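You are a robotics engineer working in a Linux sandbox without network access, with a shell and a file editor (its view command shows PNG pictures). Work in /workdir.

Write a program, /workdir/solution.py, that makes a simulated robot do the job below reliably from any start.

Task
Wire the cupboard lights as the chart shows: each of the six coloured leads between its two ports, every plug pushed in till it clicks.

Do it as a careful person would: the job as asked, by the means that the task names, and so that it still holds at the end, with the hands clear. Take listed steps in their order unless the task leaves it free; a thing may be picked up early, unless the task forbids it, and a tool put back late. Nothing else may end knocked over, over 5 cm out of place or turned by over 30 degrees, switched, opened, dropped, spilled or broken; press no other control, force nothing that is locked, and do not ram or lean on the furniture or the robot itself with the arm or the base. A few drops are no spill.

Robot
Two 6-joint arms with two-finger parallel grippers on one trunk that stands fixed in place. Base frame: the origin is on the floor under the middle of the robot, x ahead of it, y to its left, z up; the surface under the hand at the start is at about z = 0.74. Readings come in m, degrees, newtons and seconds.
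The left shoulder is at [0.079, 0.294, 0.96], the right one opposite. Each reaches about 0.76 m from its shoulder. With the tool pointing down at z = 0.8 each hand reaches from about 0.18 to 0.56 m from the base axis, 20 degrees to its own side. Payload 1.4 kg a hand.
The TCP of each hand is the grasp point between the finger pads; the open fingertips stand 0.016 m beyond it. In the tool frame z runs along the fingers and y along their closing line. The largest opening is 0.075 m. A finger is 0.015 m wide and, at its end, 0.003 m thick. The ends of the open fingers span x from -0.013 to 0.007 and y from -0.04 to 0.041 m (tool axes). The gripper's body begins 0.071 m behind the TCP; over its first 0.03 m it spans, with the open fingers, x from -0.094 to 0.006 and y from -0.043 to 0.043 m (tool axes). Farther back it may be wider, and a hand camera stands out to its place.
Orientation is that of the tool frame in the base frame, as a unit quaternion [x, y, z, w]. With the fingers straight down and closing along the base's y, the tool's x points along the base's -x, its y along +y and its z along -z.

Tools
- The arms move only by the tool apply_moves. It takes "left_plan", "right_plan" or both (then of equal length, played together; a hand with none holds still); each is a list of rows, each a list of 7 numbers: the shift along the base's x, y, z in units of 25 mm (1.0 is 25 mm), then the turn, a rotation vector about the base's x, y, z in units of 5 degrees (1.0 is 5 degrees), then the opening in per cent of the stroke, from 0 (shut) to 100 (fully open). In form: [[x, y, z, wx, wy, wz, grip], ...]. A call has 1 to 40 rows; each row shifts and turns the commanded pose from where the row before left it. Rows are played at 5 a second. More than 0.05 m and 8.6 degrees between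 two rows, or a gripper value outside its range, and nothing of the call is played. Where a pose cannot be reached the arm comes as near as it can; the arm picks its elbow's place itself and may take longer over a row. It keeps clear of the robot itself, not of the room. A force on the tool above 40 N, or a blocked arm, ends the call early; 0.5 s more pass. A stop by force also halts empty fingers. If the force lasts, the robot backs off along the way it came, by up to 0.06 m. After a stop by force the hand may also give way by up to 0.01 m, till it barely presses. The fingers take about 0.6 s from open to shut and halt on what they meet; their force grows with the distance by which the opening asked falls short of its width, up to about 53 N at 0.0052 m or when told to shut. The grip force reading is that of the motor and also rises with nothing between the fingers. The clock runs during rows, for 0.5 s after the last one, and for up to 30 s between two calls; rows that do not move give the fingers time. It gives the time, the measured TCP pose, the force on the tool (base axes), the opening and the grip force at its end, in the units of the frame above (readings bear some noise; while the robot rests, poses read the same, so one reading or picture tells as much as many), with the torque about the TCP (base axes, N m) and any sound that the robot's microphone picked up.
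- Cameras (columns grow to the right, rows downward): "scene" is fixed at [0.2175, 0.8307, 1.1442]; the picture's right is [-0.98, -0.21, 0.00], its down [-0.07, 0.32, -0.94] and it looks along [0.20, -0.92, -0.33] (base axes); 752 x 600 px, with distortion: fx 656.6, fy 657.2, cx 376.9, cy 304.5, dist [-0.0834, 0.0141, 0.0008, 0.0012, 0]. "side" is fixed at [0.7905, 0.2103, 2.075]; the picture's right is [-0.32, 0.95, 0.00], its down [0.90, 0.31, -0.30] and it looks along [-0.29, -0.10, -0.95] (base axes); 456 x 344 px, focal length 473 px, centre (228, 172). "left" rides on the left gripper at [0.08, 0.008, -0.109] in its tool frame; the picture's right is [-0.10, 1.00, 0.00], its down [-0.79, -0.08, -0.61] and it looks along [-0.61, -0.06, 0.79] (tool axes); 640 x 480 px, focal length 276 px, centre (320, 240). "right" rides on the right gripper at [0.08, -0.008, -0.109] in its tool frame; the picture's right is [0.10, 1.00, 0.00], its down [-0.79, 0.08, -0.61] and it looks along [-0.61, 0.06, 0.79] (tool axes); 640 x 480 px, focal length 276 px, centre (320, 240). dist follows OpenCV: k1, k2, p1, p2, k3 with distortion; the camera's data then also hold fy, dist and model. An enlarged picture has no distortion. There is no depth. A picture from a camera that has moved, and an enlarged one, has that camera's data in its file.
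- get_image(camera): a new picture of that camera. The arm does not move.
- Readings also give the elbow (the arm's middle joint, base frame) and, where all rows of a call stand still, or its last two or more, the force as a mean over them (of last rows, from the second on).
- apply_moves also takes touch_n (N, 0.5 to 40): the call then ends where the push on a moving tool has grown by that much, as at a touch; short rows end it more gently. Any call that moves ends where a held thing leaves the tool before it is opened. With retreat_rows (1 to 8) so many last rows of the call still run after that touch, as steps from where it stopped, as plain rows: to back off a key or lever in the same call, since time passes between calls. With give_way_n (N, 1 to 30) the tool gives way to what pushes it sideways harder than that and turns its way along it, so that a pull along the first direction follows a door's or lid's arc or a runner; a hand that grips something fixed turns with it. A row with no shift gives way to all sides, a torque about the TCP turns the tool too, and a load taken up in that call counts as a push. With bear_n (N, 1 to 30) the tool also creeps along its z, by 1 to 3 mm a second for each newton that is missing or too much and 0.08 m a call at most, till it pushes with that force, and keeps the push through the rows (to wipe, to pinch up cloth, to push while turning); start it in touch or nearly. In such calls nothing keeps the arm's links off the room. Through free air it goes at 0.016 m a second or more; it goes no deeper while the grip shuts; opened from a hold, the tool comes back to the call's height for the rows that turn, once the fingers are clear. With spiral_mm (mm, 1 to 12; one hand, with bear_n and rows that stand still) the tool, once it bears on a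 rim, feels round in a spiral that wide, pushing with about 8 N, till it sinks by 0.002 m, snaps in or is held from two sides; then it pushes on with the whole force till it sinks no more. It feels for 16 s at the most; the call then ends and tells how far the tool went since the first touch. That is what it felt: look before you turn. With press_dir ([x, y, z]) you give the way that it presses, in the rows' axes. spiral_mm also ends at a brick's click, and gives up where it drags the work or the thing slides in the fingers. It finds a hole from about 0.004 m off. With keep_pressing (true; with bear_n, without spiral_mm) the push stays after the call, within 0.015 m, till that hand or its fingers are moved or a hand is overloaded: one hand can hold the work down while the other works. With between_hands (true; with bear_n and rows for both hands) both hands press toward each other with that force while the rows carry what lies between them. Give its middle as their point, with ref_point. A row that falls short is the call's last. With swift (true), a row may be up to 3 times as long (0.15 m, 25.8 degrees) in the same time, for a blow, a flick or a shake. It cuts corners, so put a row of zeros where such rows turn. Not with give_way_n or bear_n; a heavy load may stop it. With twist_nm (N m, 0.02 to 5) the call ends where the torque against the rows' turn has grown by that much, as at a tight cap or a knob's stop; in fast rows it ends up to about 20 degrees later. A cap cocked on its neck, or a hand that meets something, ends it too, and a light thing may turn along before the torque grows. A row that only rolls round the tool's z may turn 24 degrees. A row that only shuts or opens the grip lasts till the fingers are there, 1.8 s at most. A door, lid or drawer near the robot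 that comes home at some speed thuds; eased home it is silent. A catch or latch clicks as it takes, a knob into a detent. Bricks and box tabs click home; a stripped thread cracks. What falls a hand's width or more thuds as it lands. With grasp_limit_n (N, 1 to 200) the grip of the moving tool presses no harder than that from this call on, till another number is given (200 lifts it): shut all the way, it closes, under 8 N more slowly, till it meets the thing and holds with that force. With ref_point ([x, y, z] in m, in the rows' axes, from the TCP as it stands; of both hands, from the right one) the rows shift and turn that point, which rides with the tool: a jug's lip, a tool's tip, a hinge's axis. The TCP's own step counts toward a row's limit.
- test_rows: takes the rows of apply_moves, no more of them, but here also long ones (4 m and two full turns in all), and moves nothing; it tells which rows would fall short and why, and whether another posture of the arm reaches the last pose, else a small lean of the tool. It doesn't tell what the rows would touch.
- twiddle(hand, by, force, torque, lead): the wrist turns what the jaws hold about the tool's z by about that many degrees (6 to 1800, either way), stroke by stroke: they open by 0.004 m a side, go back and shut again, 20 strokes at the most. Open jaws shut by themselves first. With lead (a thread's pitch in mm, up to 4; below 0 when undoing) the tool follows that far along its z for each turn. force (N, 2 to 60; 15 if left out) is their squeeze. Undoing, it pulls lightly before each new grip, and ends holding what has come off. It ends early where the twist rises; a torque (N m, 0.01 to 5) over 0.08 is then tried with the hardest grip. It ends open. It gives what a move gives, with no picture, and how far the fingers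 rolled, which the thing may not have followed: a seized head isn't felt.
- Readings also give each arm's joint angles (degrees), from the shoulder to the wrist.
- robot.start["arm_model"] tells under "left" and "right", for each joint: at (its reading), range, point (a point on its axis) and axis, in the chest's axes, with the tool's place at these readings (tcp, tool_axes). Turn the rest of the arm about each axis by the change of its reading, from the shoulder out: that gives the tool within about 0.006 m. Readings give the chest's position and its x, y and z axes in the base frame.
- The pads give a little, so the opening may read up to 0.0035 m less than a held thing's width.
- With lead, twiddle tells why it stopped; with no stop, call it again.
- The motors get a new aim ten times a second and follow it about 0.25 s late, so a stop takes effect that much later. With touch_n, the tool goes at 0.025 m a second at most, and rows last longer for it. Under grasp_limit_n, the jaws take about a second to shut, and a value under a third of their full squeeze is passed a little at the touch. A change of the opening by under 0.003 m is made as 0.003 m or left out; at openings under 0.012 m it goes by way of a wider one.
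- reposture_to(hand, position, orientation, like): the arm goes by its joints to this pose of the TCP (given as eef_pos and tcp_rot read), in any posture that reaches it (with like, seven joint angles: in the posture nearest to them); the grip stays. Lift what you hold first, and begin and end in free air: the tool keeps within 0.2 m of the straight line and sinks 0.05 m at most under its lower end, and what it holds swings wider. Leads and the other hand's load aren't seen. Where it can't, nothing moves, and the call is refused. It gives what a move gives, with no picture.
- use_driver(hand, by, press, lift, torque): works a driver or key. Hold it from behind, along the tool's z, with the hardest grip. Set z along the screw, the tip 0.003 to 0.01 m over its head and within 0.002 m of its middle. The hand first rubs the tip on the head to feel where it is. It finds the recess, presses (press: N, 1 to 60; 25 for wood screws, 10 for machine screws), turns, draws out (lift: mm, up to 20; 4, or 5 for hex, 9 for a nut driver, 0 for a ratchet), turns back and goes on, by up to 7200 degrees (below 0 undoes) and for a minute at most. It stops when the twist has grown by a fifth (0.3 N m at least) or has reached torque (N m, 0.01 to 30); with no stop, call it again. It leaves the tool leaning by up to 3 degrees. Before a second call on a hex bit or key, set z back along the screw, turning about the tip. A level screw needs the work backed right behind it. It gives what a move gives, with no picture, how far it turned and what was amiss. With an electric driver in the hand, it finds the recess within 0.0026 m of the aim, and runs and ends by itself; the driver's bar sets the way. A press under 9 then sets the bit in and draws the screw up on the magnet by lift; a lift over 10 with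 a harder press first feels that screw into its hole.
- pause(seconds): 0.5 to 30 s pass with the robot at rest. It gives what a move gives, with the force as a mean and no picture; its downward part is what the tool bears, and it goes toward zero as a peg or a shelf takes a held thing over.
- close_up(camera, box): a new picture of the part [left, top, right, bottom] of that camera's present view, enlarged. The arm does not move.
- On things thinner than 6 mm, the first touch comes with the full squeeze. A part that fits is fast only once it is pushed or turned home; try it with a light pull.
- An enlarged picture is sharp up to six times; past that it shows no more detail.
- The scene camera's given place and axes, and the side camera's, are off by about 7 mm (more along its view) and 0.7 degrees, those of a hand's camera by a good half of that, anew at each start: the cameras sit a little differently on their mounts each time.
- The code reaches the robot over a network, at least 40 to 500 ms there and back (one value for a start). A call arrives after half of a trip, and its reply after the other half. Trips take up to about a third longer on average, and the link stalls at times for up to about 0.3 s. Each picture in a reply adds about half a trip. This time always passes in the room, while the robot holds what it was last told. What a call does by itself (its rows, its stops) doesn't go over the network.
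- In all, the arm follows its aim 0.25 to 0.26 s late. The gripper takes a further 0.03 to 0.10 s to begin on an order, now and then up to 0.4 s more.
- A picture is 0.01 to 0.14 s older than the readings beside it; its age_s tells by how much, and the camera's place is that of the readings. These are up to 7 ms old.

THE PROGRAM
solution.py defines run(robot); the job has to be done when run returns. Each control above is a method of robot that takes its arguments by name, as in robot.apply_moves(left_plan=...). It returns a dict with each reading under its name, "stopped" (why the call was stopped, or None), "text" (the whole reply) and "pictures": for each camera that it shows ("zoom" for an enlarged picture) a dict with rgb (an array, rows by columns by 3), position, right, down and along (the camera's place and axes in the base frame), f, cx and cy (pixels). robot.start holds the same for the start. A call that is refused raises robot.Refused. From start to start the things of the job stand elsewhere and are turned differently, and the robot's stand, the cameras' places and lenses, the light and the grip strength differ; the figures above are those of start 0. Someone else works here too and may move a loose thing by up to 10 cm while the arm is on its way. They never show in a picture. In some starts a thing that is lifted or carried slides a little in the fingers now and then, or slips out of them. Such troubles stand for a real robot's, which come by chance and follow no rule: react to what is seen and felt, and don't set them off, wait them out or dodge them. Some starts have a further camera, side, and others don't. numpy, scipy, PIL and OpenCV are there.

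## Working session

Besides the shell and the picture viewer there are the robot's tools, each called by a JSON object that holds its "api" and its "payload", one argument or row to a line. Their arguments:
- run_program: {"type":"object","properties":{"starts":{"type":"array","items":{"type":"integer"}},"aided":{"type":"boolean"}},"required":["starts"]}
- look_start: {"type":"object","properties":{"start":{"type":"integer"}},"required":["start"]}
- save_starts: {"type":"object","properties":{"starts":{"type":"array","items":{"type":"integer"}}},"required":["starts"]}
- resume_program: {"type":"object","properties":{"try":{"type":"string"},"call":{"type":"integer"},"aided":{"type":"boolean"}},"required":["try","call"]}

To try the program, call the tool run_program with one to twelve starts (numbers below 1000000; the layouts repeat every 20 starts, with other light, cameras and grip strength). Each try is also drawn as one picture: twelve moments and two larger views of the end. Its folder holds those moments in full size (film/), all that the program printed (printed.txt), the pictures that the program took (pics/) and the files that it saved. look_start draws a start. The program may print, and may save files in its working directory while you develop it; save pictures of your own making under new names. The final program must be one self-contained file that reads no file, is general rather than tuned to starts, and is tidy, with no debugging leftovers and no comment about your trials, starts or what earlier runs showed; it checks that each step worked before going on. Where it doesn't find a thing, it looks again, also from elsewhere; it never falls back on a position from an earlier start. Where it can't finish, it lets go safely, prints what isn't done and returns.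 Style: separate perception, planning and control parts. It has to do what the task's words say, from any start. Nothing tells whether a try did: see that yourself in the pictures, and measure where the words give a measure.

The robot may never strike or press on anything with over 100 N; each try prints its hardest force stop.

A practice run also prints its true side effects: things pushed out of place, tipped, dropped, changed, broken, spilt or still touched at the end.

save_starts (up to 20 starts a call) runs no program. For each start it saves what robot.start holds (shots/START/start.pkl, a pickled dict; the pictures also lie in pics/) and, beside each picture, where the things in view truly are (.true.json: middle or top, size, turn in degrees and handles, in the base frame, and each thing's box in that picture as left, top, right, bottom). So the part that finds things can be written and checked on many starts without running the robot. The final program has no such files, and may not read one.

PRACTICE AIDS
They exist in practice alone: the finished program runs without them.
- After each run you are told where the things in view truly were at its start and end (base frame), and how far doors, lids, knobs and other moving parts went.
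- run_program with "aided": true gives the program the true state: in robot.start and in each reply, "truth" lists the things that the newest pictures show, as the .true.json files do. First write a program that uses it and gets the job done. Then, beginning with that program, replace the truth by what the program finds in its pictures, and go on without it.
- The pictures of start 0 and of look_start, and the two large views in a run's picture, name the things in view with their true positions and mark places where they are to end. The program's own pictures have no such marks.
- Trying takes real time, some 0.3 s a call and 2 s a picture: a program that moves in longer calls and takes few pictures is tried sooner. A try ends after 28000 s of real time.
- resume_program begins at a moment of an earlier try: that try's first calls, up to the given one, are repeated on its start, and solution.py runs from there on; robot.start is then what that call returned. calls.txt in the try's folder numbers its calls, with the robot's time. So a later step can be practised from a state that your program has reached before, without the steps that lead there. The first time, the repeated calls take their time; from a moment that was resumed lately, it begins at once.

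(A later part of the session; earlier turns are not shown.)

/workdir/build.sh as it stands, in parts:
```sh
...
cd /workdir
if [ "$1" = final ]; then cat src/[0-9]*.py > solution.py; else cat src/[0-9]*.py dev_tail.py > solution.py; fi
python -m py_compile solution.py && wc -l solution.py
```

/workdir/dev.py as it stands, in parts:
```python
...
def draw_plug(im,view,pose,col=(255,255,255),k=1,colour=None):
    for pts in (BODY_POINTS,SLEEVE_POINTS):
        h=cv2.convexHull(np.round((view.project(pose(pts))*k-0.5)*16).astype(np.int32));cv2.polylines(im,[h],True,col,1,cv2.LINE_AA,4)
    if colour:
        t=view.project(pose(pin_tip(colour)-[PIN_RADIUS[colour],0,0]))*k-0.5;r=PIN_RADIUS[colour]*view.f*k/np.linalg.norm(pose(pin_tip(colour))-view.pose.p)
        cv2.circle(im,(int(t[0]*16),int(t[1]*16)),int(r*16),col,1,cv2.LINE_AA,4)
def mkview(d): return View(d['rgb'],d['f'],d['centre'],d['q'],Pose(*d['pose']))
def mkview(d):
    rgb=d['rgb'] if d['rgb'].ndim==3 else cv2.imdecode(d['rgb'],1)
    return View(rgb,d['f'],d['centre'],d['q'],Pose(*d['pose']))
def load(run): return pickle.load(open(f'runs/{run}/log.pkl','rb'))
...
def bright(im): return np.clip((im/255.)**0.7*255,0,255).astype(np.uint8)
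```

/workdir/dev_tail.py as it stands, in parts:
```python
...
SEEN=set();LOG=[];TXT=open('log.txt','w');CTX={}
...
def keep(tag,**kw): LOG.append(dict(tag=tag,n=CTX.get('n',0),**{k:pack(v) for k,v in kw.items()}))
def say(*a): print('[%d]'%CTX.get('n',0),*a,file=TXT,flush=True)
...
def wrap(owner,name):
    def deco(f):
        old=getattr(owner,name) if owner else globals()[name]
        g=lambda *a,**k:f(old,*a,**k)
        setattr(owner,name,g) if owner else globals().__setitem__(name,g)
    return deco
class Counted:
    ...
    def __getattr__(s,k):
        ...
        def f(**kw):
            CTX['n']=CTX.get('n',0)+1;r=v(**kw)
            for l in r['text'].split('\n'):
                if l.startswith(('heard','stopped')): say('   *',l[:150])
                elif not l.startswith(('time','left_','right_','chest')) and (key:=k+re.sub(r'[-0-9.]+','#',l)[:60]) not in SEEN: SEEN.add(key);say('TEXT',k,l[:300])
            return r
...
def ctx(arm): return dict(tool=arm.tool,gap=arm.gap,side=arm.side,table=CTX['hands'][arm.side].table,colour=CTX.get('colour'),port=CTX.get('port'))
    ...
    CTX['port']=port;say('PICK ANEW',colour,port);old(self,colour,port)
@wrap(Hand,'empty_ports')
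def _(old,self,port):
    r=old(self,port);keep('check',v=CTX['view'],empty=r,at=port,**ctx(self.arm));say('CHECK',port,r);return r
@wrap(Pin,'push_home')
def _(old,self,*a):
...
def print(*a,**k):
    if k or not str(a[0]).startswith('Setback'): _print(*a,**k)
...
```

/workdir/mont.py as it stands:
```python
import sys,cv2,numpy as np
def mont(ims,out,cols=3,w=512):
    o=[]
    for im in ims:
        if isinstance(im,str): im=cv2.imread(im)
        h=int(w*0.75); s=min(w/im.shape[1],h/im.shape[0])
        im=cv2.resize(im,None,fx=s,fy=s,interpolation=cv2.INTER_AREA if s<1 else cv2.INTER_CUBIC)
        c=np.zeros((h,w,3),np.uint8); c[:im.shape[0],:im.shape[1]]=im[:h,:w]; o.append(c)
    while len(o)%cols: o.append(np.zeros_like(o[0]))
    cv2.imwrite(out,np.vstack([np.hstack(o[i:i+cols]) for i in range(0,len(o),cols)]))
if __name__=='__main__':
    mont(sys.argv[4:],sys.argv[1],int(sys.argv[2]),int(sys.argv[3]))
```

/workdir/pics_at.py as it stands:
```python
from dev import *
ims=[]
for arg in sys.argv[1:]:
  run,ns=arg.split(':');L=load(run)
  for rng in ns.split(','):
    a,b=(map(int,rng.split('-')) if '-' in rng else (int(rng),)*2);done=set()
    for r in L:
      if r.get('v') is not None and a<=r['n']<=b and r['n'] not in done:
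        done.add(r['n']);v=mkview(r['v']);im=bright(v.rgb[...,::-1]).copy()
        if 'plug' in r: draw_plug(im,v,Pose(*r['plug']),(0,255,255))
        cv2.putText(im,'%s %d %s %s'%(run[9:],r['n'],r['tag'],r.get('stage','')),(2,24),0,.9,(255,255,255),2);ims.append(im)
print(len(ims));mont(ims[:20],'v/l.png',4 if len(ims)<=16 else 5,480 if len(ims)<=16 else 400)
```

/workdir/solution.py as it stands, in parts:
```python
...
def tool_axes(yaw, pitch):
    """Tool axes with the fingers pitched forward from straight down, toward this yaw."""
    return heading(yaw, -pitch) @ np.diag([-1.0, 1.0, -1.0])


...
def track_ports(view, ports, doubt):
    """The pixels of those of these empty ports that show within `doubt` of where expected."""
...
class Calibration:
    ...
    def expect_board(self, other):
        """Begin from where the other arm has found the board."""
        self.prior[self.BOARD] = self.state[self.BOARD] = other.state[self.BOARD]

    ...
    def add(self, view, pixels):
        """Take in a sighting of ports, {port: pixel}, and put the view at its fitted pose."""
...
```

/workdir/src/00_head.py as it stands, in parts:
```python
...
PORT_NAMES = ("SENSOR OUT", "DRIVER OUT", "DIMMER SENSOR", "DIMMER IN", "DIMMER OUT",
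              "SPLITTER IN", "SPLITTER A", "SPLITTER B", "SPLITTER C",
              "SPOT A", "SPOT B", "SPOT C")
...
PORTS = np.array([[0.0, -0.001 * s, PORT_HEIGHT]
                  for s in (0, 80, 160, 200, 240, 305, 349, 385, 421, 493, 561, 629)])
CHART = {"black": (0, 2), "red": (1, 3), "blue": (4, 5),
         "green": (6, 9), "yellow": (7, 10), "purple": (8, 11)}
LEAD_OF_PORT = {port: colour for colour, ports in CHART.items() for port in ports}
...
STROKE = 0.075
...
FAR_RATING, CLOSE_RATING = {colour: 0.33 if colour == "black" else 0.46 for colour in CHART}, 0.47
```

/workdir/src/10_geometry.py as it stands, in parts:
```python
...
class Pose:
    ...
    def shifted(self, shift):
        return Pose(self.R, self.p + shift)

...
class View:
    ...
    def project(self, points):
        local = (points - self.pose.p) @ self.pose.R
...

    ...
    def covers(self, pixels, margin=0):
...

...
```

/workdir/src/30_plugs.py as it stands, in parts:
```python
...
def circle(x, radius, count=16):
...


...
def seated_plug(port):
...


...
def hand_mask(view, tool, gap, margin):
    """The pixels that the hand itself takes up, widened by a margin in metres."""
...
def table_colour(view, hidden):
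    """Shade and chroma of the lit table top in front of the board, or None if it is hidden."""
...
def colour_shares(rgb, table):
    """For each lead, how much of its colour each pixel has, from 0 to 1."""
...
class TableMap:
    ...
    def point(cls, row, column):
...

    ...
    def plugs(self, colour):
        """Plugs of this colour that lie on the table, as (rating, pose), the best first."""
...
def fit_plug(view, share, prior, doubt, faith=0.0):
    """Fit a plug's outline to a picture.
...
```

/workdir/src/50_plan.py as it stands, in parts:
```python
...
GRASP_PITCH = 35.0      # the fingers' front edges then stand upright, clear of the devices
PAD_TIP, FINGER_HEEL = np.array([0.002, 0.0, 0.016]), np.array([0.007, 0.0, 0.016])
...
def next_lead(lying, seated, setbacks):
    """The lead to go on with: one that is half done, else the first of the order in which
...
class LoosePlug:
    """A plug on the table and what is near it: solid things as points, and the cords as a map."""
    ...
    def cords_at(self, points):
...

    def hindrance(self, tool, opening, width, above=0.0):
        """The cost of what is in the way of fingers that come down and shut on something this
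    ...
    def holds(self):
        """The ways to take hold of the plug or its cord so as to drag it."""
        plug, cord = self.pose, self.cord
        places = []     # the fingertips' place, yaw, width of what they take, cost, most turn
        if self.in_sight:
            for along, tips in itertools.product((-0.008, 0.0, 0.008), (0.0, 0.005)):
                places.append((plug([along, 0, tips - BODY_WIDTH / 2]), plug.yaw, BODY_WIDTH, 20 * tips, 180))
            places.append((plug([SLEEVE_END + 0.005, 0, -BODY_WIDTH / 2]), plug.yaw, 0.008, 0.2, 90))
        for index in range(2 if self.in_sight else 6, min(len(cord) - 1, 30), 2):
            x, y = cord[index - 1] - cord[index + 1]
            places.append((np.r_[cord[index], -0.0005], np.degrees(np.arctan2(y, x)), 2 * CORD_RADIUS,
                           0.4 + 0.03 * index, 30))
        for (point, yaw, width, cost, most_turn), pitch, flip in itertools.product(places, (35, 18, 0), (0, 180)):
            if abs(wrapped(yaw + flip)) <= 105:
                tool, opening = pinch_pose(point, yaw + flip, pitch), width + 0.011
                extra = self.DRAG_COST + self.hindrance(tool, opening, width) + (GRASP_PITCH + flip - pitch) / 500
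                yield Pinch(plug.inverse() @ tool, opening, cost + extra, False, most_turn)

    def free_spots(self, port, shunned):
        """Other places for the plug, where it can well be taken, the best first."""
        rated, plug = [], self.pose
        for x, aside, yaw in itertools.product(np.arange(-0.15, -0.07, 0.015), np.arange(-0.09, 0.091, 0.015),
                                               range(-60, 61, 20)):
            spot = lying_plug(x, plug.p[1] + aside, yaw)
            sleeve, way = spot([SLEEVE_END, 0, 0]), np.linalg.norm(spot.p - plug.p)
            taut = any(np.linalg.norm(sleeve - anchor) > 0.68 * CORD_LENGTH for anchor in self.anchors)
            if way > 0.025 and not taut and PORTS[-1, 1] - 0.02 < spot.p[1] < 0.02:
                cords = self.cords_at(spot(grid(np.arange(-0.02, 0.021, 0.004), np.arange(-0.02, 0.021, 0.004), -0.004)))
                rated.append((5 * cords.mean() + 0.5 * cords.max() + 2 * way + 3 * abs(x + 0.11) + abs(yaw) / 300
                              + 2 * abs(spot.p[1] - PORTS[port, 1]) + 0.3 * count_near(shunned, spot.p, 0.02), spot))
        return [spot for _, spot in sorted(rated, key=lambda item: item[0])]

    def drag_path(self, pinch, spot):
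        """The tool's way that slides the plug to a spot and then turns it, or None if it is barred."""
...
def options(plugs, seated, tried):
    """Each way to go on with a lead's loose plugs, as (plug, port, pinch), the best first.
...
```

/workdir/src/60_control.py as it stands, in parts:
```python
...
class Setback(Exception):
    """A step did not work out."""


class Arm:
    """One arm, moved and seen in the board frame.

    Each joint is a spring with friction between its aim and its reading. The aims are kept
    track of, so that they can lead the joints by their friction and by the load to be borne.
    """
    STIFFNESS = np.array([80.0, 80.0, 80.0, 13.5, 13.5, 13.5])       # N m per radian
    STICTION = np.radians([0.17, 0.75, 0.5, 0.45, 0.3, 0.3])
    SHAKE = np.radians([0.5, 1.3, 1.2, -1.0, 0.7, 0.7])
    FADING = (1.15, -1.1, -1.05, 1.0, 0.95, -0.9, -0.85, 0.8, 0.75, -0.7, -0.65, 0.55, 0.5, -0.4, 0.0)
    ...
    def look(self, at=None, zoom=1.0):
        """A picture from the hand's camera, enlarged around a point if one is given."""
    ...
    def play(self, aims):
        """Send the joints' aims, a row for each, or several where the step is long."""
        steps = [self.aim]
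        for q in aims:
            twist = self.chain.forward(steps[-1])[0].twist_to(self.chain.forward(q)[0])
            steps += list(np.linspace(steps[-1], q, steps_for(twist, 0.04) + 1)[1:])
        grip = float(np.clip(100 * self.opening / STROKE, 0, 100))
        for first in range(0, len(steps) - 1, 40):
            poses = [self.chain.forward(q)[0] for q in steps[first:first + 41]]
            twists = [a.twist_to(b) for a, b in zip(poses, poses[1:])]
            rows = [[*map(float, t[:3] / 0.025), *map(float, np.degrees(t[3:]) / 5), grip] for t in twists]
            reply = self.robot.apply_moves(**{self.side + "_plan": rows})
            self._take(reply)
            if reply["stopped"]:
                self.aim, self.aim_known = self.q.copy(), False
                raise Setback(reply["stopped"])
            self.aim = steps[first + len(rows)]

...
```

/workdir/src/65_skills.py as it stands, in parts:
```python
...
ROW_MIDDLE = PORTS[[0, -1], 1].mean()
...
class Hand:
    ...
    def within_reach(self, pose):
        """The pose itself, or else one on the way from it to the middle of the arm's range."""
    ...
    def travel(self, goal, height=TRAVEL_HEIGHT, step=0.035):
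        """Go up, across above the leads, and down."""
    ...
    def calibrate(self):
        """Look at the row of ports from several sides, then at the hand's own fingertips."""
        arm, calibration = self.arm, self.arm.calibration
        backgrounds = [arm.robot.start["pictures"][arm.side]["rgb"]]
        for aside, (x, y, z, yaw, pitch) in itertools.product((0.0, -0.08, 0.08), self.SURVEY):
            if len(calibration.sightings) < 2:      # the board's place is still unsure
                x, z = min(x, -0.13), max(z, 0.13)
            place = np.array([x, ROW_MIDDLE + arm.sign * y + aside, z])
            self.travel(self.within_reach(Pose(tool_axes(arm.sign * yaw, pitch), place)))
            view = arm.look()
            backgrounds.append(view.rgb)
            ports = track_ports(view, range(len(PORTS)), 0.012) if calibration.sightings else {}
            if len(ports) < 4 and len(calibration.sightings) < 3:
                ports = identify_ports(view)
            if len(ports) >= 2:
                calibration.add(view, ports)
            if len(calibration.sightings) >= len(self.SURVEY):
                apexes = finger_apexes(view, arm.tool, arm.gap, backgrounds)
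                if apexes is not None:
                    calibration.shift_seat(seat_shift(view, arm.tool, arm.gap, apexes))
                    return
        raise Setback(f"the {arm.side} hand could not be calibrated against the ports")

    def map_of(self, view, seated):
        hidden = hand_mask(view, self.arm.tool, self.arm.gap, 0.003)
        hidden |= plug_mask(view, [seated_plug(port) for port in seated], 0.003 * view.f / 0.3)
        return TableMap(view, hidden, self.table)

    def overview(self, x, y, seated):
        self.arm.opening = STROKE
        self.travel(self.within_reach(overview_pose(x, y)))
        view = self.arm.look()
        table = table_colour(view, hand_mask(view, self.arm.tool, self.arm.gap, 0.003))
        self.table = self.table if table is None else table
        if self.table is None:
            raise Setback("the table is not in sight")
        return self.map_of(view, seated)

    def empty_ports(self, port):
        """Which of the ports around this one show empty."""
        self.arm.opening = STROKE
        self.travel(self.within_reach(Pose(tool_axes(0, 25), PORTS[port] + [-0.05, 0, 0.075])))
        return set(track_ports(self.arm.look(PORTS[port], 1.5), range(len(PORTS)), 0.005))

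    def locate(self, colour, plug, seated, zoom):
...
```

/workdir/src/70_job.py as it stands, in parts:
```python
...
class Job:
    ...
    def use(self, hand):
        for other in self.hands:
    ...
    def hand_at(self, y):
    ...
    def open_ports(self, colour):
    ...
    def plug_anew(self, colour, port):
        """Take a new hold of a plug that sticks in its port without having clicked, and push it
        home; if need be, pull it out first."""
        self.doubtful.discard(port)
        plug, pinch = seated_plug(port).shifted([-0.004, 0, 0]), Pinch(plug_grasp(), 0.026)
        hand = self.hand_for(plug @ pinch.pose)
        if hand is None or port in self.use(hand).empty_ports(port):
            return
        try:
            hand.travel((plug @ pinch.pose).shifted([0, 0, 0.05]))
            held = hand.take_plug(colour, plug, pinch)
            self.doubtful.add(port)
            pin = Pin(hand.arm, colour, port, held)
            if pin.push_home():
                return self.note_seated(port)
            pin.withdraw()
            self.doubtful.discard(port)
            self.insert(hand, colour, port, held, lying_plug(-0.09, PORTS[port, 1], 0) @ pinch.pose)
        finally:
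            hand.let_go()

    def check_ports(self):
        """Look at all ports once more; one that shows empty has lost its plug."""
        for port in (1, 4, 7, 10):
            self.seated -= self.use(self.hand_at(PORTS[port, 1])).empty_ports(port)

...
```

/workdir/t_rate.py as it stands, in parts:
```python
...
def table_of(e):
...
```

View /workdir/v/l.png

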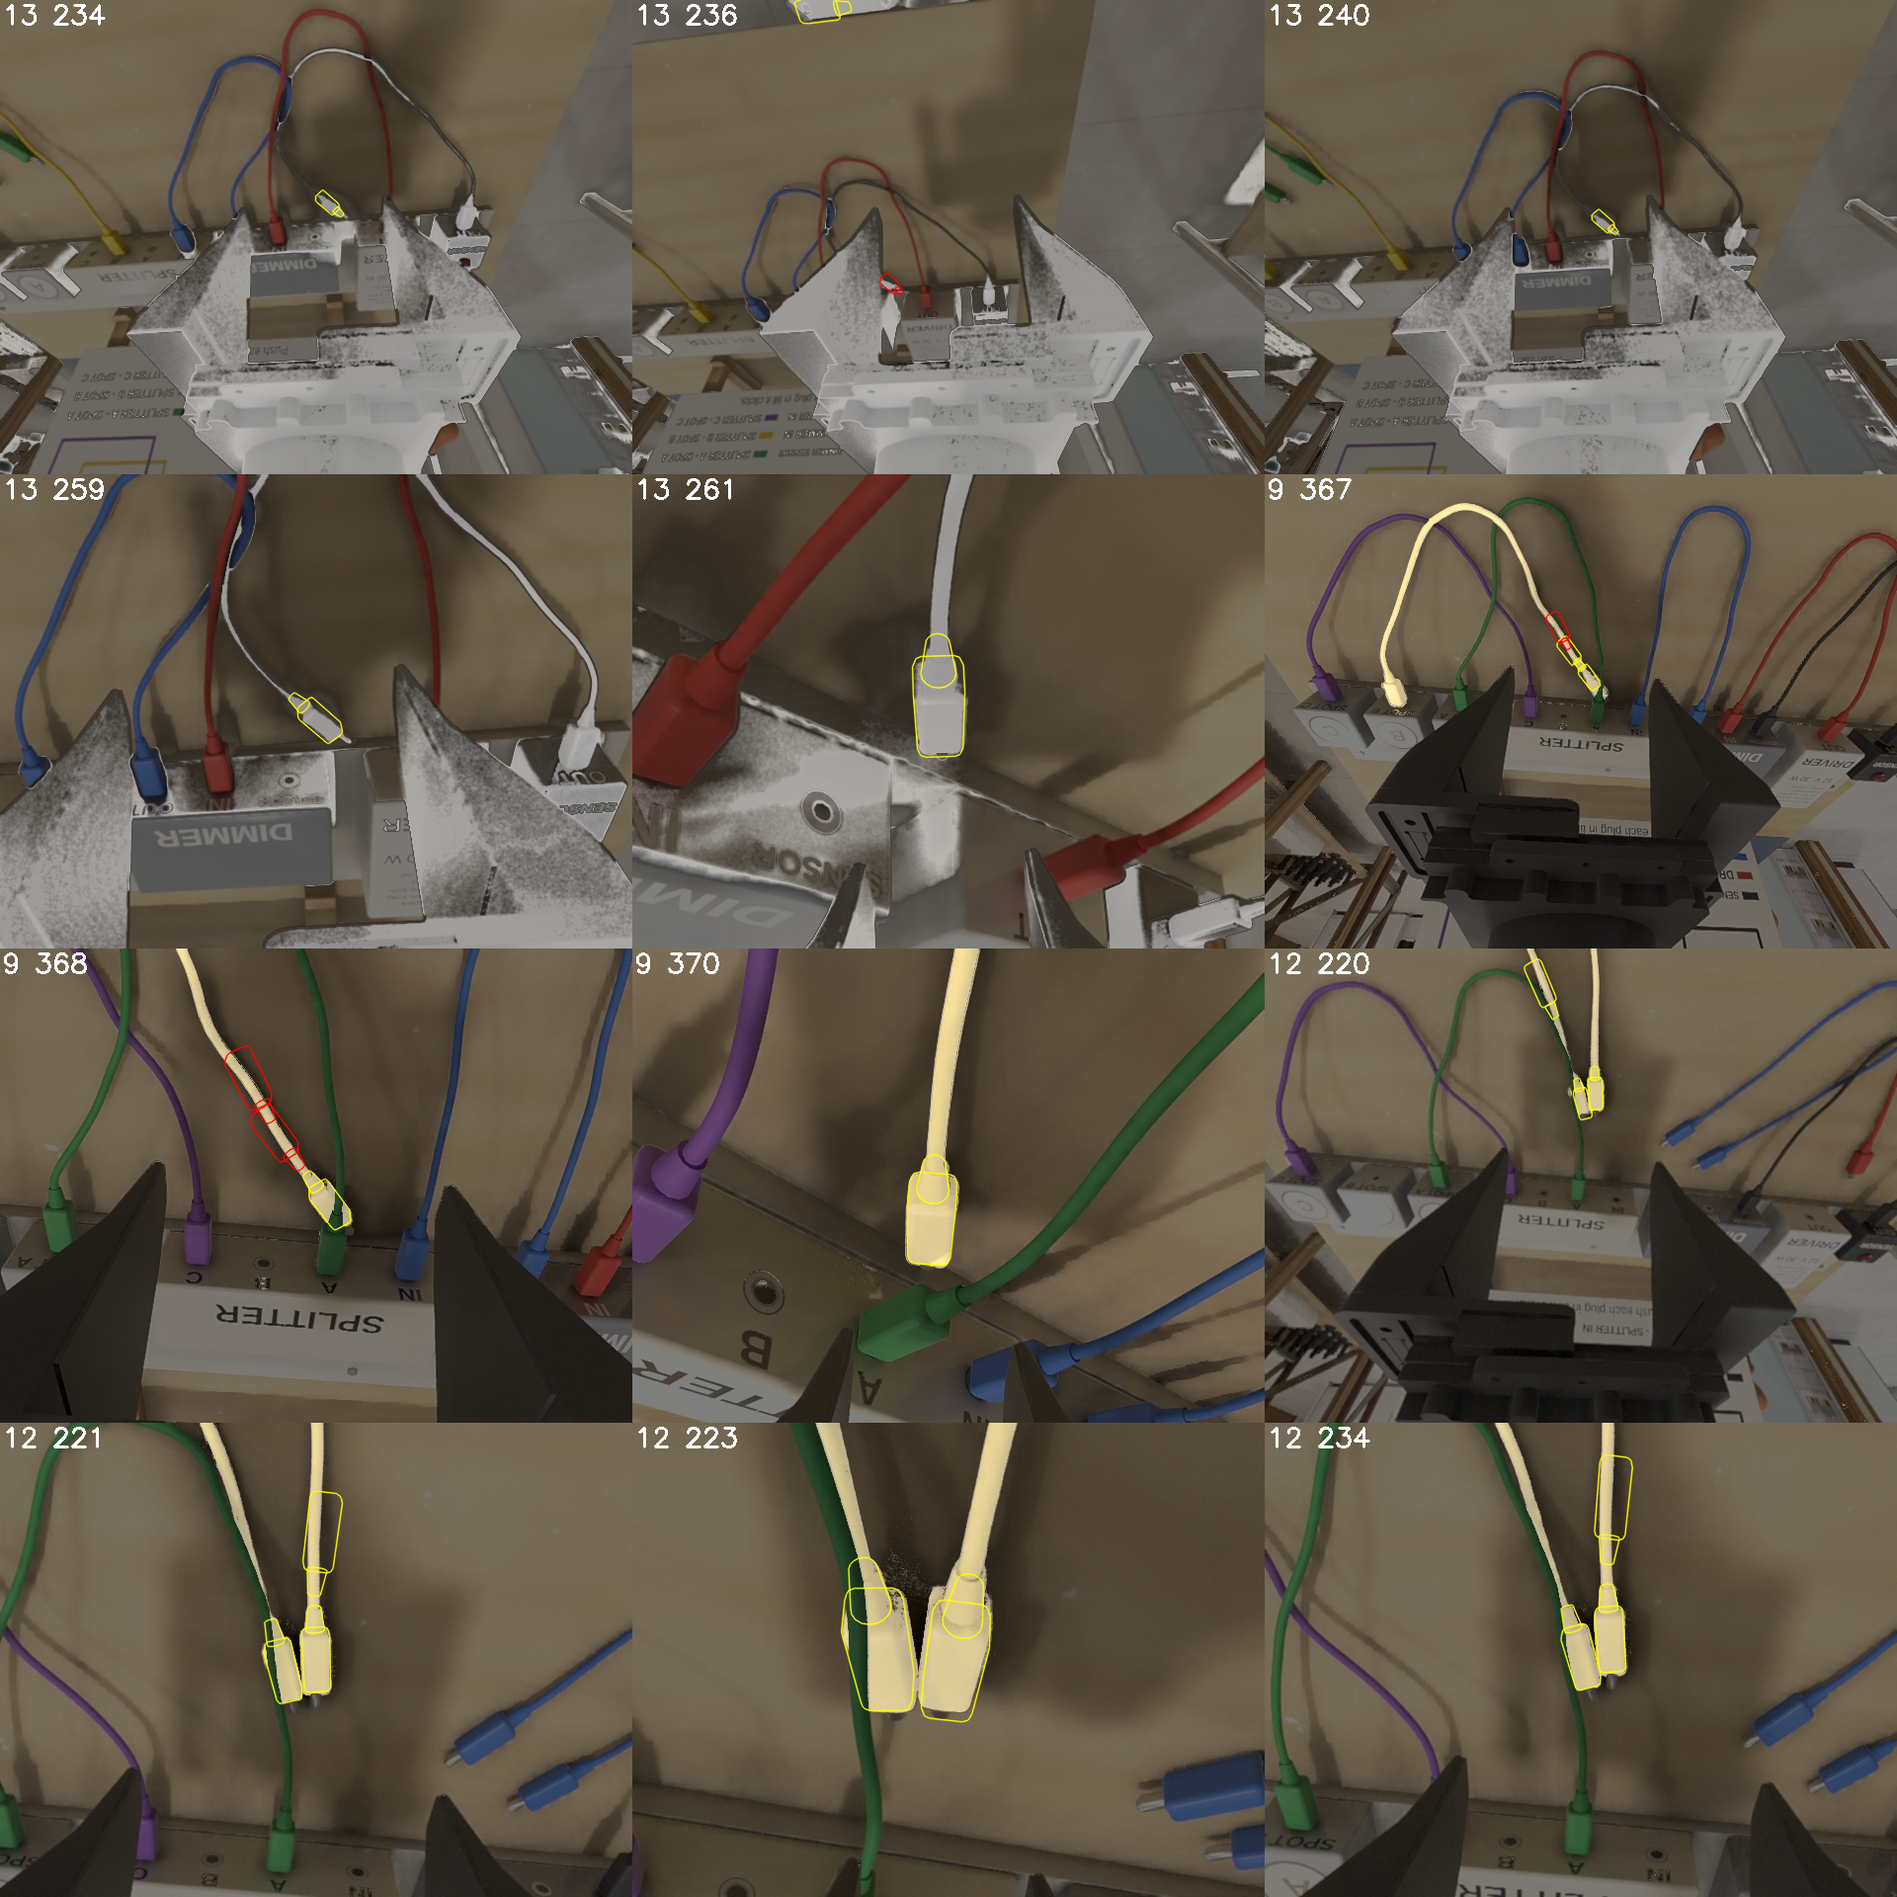

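```bash
cd /workdir && cat > t_plan.py <<'E'
from t_rate import *
ims=[]
for arg in sys.argv[1:]:
  run,ns=arg.split(':');seated=[];ly={}
  for e in load(run):
    seated=e.get('seated',seated);ly=e.get('lying',ly)
    if e['tag']!='fit' or e['n'] not in map(int,ns.split(',')) or e.get('v') is None: continue
    e['seated']=seated;T=table_of(e);c=e['colour'];poses=[p for r,p in T.plugs(c) if r>CLOSE_RATING][:sum(k not in seated for k in CHART[c])]
    oth=[Pose(*p) for k,l in ly.items() for p in l if k!=c];t=time.time()
    P=[LoosePlug(T,c,p,oth+[o for o in poses if o is not p],set(seated),Pose(np.eye(3),np.array([.54,.33,.74]))) for p in poses]
    O=options(P,set(seated),[]);t1=time.time();im=bright(T.view.rgb[...,::-1]).copy()
    print(run,e['n'],c,len(O),'%.1fs'%(t1-t),' '.join('%s%d:%.0f/%.2f'%('G' if k.lifts else 'D',port,k.pose(PAD_TIP)[0]*1e3,k.cost) for p,port,k in O[:6]))
    for p,port,k in O[:1]:
        tool=p.pose@k.pose
        for s in(-1,1): cv2.circle(im,tuple(np.int32(T.view.project(tool(PAD_TIP+[0,s*k.opening/2,0])))),4,(255,255,255),-1)
        if not k.lifts:
            S=p.free_spots(port,[]);t2=time.time()
            for s in S[:60:3]:
                path=p.drag_path(k,s)
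                if path: draw_plug(im,T.view,s,(255,255,255));break
            print('   spots %.1fs'%(t2-t1))
    ims.append(im)
mont(ims,'v/l.png',4,480)
E
python t_plan.py 017_start12:221,234 017_start13:259 017_start9:368 017_start4:232,263,264 017_start15:249 017_start14:152 017_start7:253
```

```text
017_start12 221 yellow 45 0.2s D7:-34/1.91 D7:-44/1.93 D7:-54/1.94 D7:-34/1.95 D7:-44/1.97 D7:-54/1.97
   spots 0.0s
017_start12 234 yellow 87 0.4s D7:-34/1.87 D7:-44/1.89 D7:-34/1.91 D7:-44/1.92 D7:-34/1.95 D7:-44/1.96
   spots 0.0s
017_start13 259 black 38 0.3s D2:-19/1.64 D2:-33/1.85 D2:-63/1.94 D2:-8/2.08 D2:-8/2.14 D2:-72/2.15
   spots 0.0s
017_start9 368 yellow 29 0.3s D7:-43/1.91 D7:-53/2.07 D7:-33/2.08 D7:-53/2.10 D7:-63/2.11 D7:-63/2.14
   spots 0.0s
017_start4 232 red 40 0.2s D3:-19/1.56 D3:-34/1.76 D3:-34/1.80 D3:-44/1.95 D3:-44/2.01 D3:-84/2.12
   spots 0.0s
017_start4 263 red 111 0.3s G3:-9/0.03 G3:-11/0.09 G3:-6/0.12 G3:-9/0.18 G3:-11/0.24 G3:-6/0.27
017_start15 249 red 105 0.3s G3:-11/0.38 G3:-11/0.48 G3:-9/0.61 D3:-19/1.72 D3:-19/1.74 D3:-19/1.77
017_start14 152 red 80 0.3s G1:-9/0.11 G1:-6/0.12 G1:-11/0.17 G1:-9/0.26 G1:-6/0.27 G1:-11/0.32
017_start7 253 red 23 0.2s D1:-53/2.18 D1:-63/2.24 D1:-53/2.24 D1:-63/2.26 D1:-73/2.29 D1:-73/2.32
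   spots 0.0s
```

View /workdir/v/l.png

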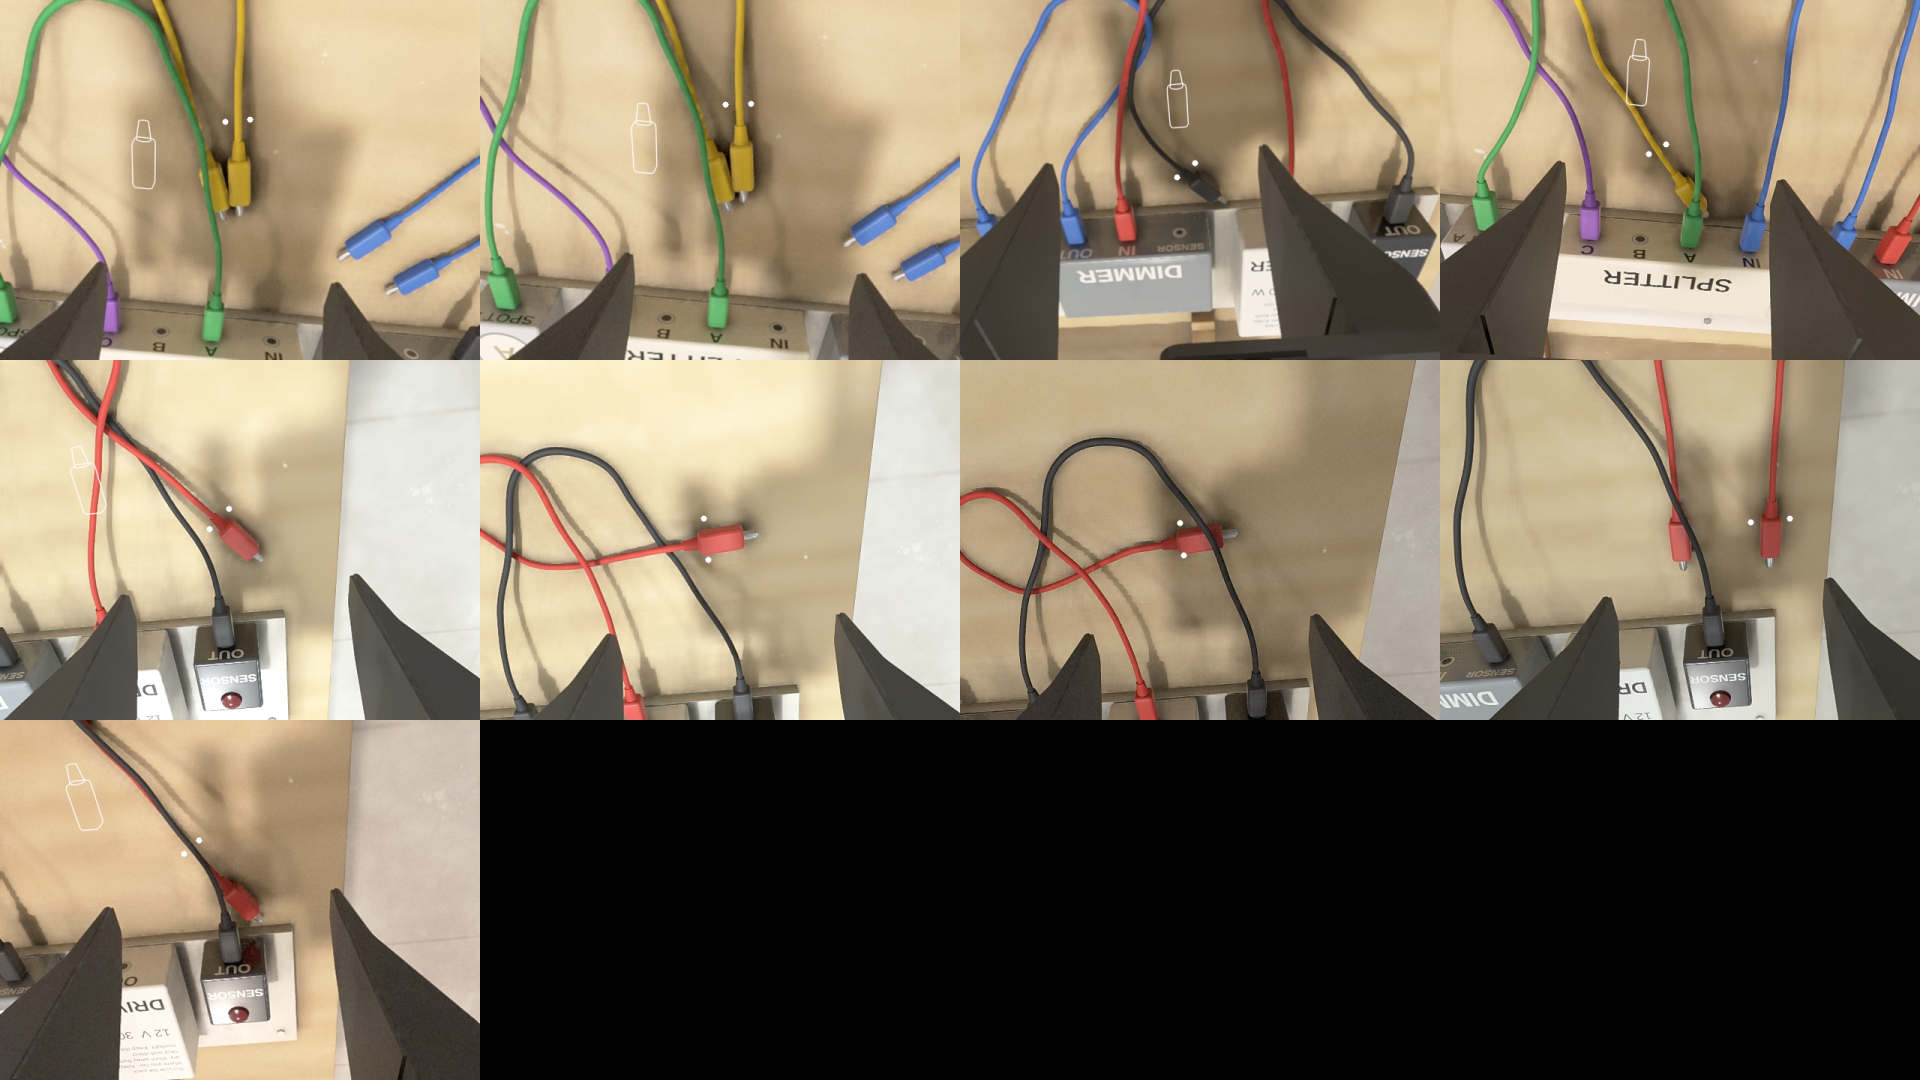

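```bash
cd /workdir && cat > t_depth.py <<'E'
from dev import *
import os
for run in sorted(glob.glob('runs/017*')):
    out=[]
    for e in load(os.path.basename(run)):
        if e['tag']!='check': continue
        v=mkview(e['v']);sh=colour_shares(v.rgb,e['table']);row=[]
        for port in range(e['at']-1,e['at']+2):
            if port in e['empty']: continue
            pr=seated_plug(port).shifted([-.002,0,0])
            if not v.covers(v.project(pr.p),20): row.append('out');continue
            p,s=fit_plug(v,sh[LEAD_OF_PORT[port]],pr,np.array([.003,.0015,1e-4,.01,.02,.02]))
            row.append('%4.1f%s'%((p.p[0]+.014)*1e3,' ' if min(s)>.5 else '?' if max(s)>.5 else '!'))
        out.append(' '.join(row))
    print(run[9:].ljust(8),' | '.join(out))
E
python t_depth.py; python pics_at.py 017_start7:395-406 >/dev/null
```

```text
start1    2.6!  0.7?  2.3! |  1.7?  0.8?  1.6  |  1.2   0.1?  0.5? |  0.8?  0.8?  0.7?
start10   1.8!  0.6   2.1! |  0.2?  2.1   1.9  |  1.6  -0.1   1.3  |  0.1   1.2   0.9 
start12   1.3!  0.1   2.2! |  1.2   1.9?  1.8  |  2.5?  3.9? |  1.5?  2.0 
start13   2.0!  0.2   2.8! |  1.5   1.4?  1.4  |  1.9   1.0   1.8? |  1.1   0.6   1.2 
start14   2.0!  0.6   1.8! |  2.4   2.4   2.7  | -0.4   1.6?  1.4? |  1.7   1.0   0.7 
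start15   0.6!  0.4   1.1! |  1.6   2.1   2.3  | -0.3  -0.1   1.7? |  2.2?  1.3?  1.8 
start2    1.7!  0.7   2.3! |  1.9   2.0   2.2  |  0.4? -2.1! -0.0? |  1.7?  1.3!  2.1 
start4    0.9!  0.4   2.4! |  3.8   3.9?  3.0? |  3.7   3.2?  3.4  |  1.2?  0.8?  1.3 
start7    2.3!  1.6   0.9! |  2.2?  2.2   2.0? |  1.6   2.0?  1.5? |  1.7?  1.6?  2.0 
start9   -0.1! -0.2   1.5! |  2.0   2.2   1.2? |  2.0?  3.2?  3.7? |  0.7   0.8?  0.7 
```

View /workdir/v/l.png

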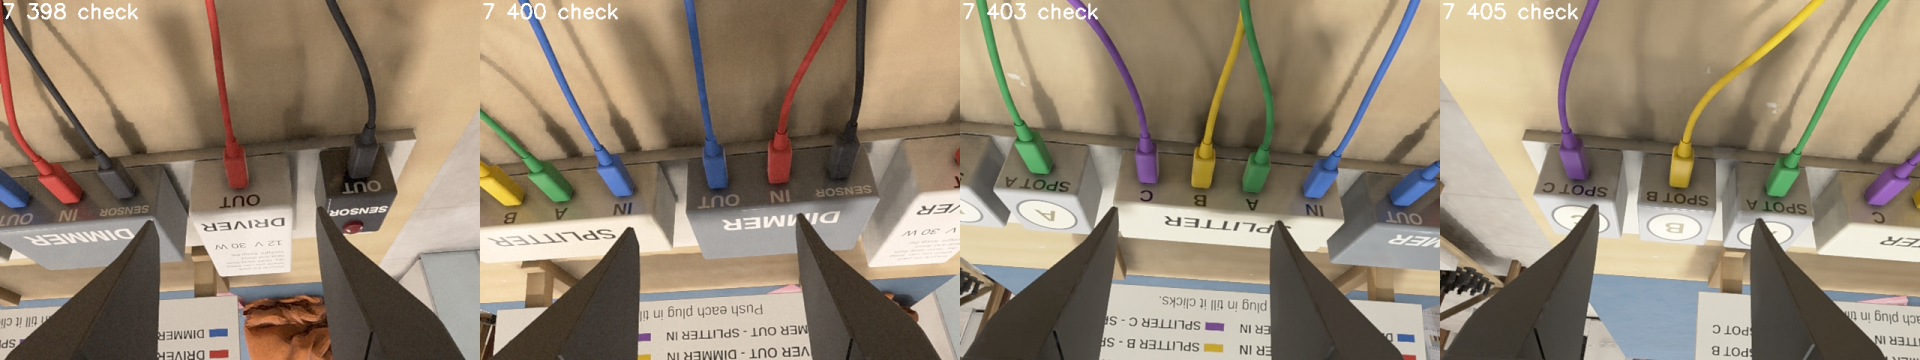

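```bash
cd /workdir && python - <<'E'
def sub(path,a,b):
    s=open(path).read();assert s.count(a)==1,(path,a,s.count(a));open(path,'w').write(s.replace(a,b))
C='src/60_control.py';S='src/65_skills.py';J='src/70_job.py';P='src/50_plan.py';G='src/30_plugs.py';H='src/00_head.py'
open(G,'a').write('''

def stands_out(view, share, port):
    """Whether the plug in this port shows to be short of home."""
    doubt = np.array([0.003, 0.0015, 1e-4, 0.01, 0.02, 0.02])
    plug, support = fit_plug(view, share, seated_plug(port).shifted([-0.002, 0, 0]), doubt)
    return max(support) > 0.5 and plug.p[0] < seated_plug(port).p[0] - 0.0025
''')
sub(S,'''    def empty_ports(self, port):
        """Which of the ports around this one show empty."""
        self.arm.opening = STROKE
        self.travel(self.within_reach(Pose(tool_axes(0, 25), PORTS[port] + [-0.05, 0, 0.075])))
        return set(track_ports(self.arm.look(PORTS[port], 1.5), range(len(PORTS)), 0.005))
''','''    def inspect(self, ports):
        """Of these neighbouring ports, those that show empty and those whose plug is short of home."""
        middle = PORTS[ports[len(ports) // 2]]
        self.arm.opening = STROKE
        self.travel(self.within_reach(Pose(tool_axes(0, 25), middle + [-0.05, 0, 0.075])))
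        view = self.arm.look(middle, 1.5)
        empty, shares = set(track_ports(view, ports, 0.005)), colour_shares(view.rgb, self.table)
        return empty, {port for port in set(ports) - empty if stands_out(view, shares[LEAD_OF_PORT[port]], port)}
''')
sub(S,'''            self.travel(self.within_reach(Pose(tool_axes(arm.sign * yaw, pitch), place)))
            view = arm.look()
''','''            if not attempt(lambda: self.travel(self.within_reach(Pose(tool_axes(arm.sign * yaw, pitch), place)))):
                continue
            view = arm.look()
''')
sub(S,'''                calibration.add(view, ports)
            if len(calibration.sightings) >= len(self.SURVEY):
''','''                calibration.add(view, ports)
                self.note_table(view)
            if len(calibration.sightings) >= len(self.SURVEY) and self.table is not None:
''')
sub(S,'''        table = table_colour(view, hand_mask(view, self.arm.tool, self.arm.gap, 0.003))
        self.table = self.table if table is None else table
        if self.table is None:
            raise Setback("the table is not in sight")
        return''','''        self.note_table(view)
        return''')
sub(S,'''    def map_of(self''','''    def note_table(self, view):
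        colour = table_colour(view, hand_mask(view, self.arm.tool, self.arm.gap, 0.003))
        self.table = self.table if colour is None else colour

    def map_of(self''')
sub(C,'''    """A step did not work out."""
''','''    """A step did not work out."""


def attempt(step, *arguments):
    """Take a step, and tell whether it has worked."""
    try:
        step(*arguments)
        return True
    except Setback as setback:
        print(f"Setback: {setback}.")
        return False
''')
sub(C,'''            reply = self.robot.apply_moves(**{self.side + "_plan": rows})
''','''            try:
                reply = self.robot.apply_moves(**{self.side + "_plan": rows})
            except self.robot.Refused as refusal:
                raise Setback(f"a move is refused: {refusal}") from refusal
''')
sub(J,'port in self.use(hand).empty_ports(port):','port in self.use(hand).inspect([port])[0]:')
s=open(J).read();i=s.index('    def check_ports(self')
s=s[:i]+'''    def check(self, ports):
        """Look at these ports once more: a plug may have been pulled out, fully or in part."""
        empty, short = self.use(self.hand_at(PORTS[ports, 1].mean())).inspect(ports)
        self.doubtful |= short & self.seated
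        self.seated -= empty | short

    def wire(self):
        while (colour := next_lead(self.lying, self.seated, self.setbacks)) and self.setbacks[colour] < self.MOST_SETBACKS:
            if not attempt(self.work_on, colour):
                self.setbacks[colour] += 1

    def run(self):
        left, right = self.hands
        self.use(right).calibrate()
        attempt(self.look_over, -0.29, ROW_MIDDLE - 0.2, right)
        left.arm.calibration.expect_board(right.arm.calibration)
        self.use(left).calibrate()
        attempt(self.look_over, -0.29, ROW_MIDDLE + 0.2, left)
        for _ in range(3):
            self.wire()
            wired = set(self.seated)
            for first in range(0, len(PORTS), 3):
                attempt(self.check, [first, first + 1, first + 2])
            if self.seated == wired:
                break

    def finish(self):
        for hand in self.hands:
            if not any(attempt(hand.park) for _ in range(2)):
                print(f"Not done: the {hand.arm.side} hand is not parked.")
        for colour in CHART:
            for port in self.open_ports(colour):
                print(f"Not done: the {colour} lead is not plugged into {PORT_NAMES[port]}.")
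        if len(self.seated) == len(PORTS):
            print("All twelve plugs have clicked into their ports.")


def run(robot):
    job = Job(robot)
    attempt(job.run)
    job.finish()
'''
open(J,'w').write(s)
sub(P,'''                extra = self.DRAG_COST + self.hindrance(tool, opening, width) + (GRASP_PITCH + flip - pitch) / 500
''','''                hindrance = self.hindrance(tool, opening, width, 0.9 * self.cords_at(point[None])[0])
                extra = self.DRAG_COST + hindrance + (GRASP_PITCH + flip - pitch) / 500
''')
sub(P,'''                rated.append((5 * cords.mean() + 0.5 * cords.max() + 2 * way + 3 * abs(x + 0.11) + abs(yaw) / 300
''','''                crossed = self.cords_at(np.linspace(plug.p, spot.p, 40)[10:]).max()
                rated.append((5 * cords.mean() + 0.5 * cords.max() + 0.25 * crossed + 2 * way + 3 * abs(x + 0.11) + abs(yaw) / 300
''')
D='dev_tail.py'
sub(D,'''@wrap(Hand,'empty_ports')
def _(old,self,port):
    r=old(self,port);keep('check',v=CTX['view'],empty=r,at=port,**ctx(self.arm));say('CHECK',port,r);return r
''','''@wrap(Hand,'inspect')
def _(old,self,ports):
    r=old(self,ports);keep('check',v=CTX['view'],empty=r[0],at=ports[len(ports)//2],**ctx(self.arm));say('CHECK',ports,r);return r
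''')
sub(D,"not in SEEN: SEEN.add","not in SEEN and 'joints allow' not in l and k not in('get_image','close_up'): SEEN.add")
E
./build.sh; python -m pyflakes solution.py 2>/dev/null | head; python t_plan.py 017_start12:221 | cut -c1-100
```

```text
1782 solution.py
017_start12 221 yellow 45 0.2s D7:-34/1.91 D7:-44/1.93 D7:-54/1.94 D7:-34/1.95 D7:-44/1.97 D7:-54/1.
   spots 0.1s
```

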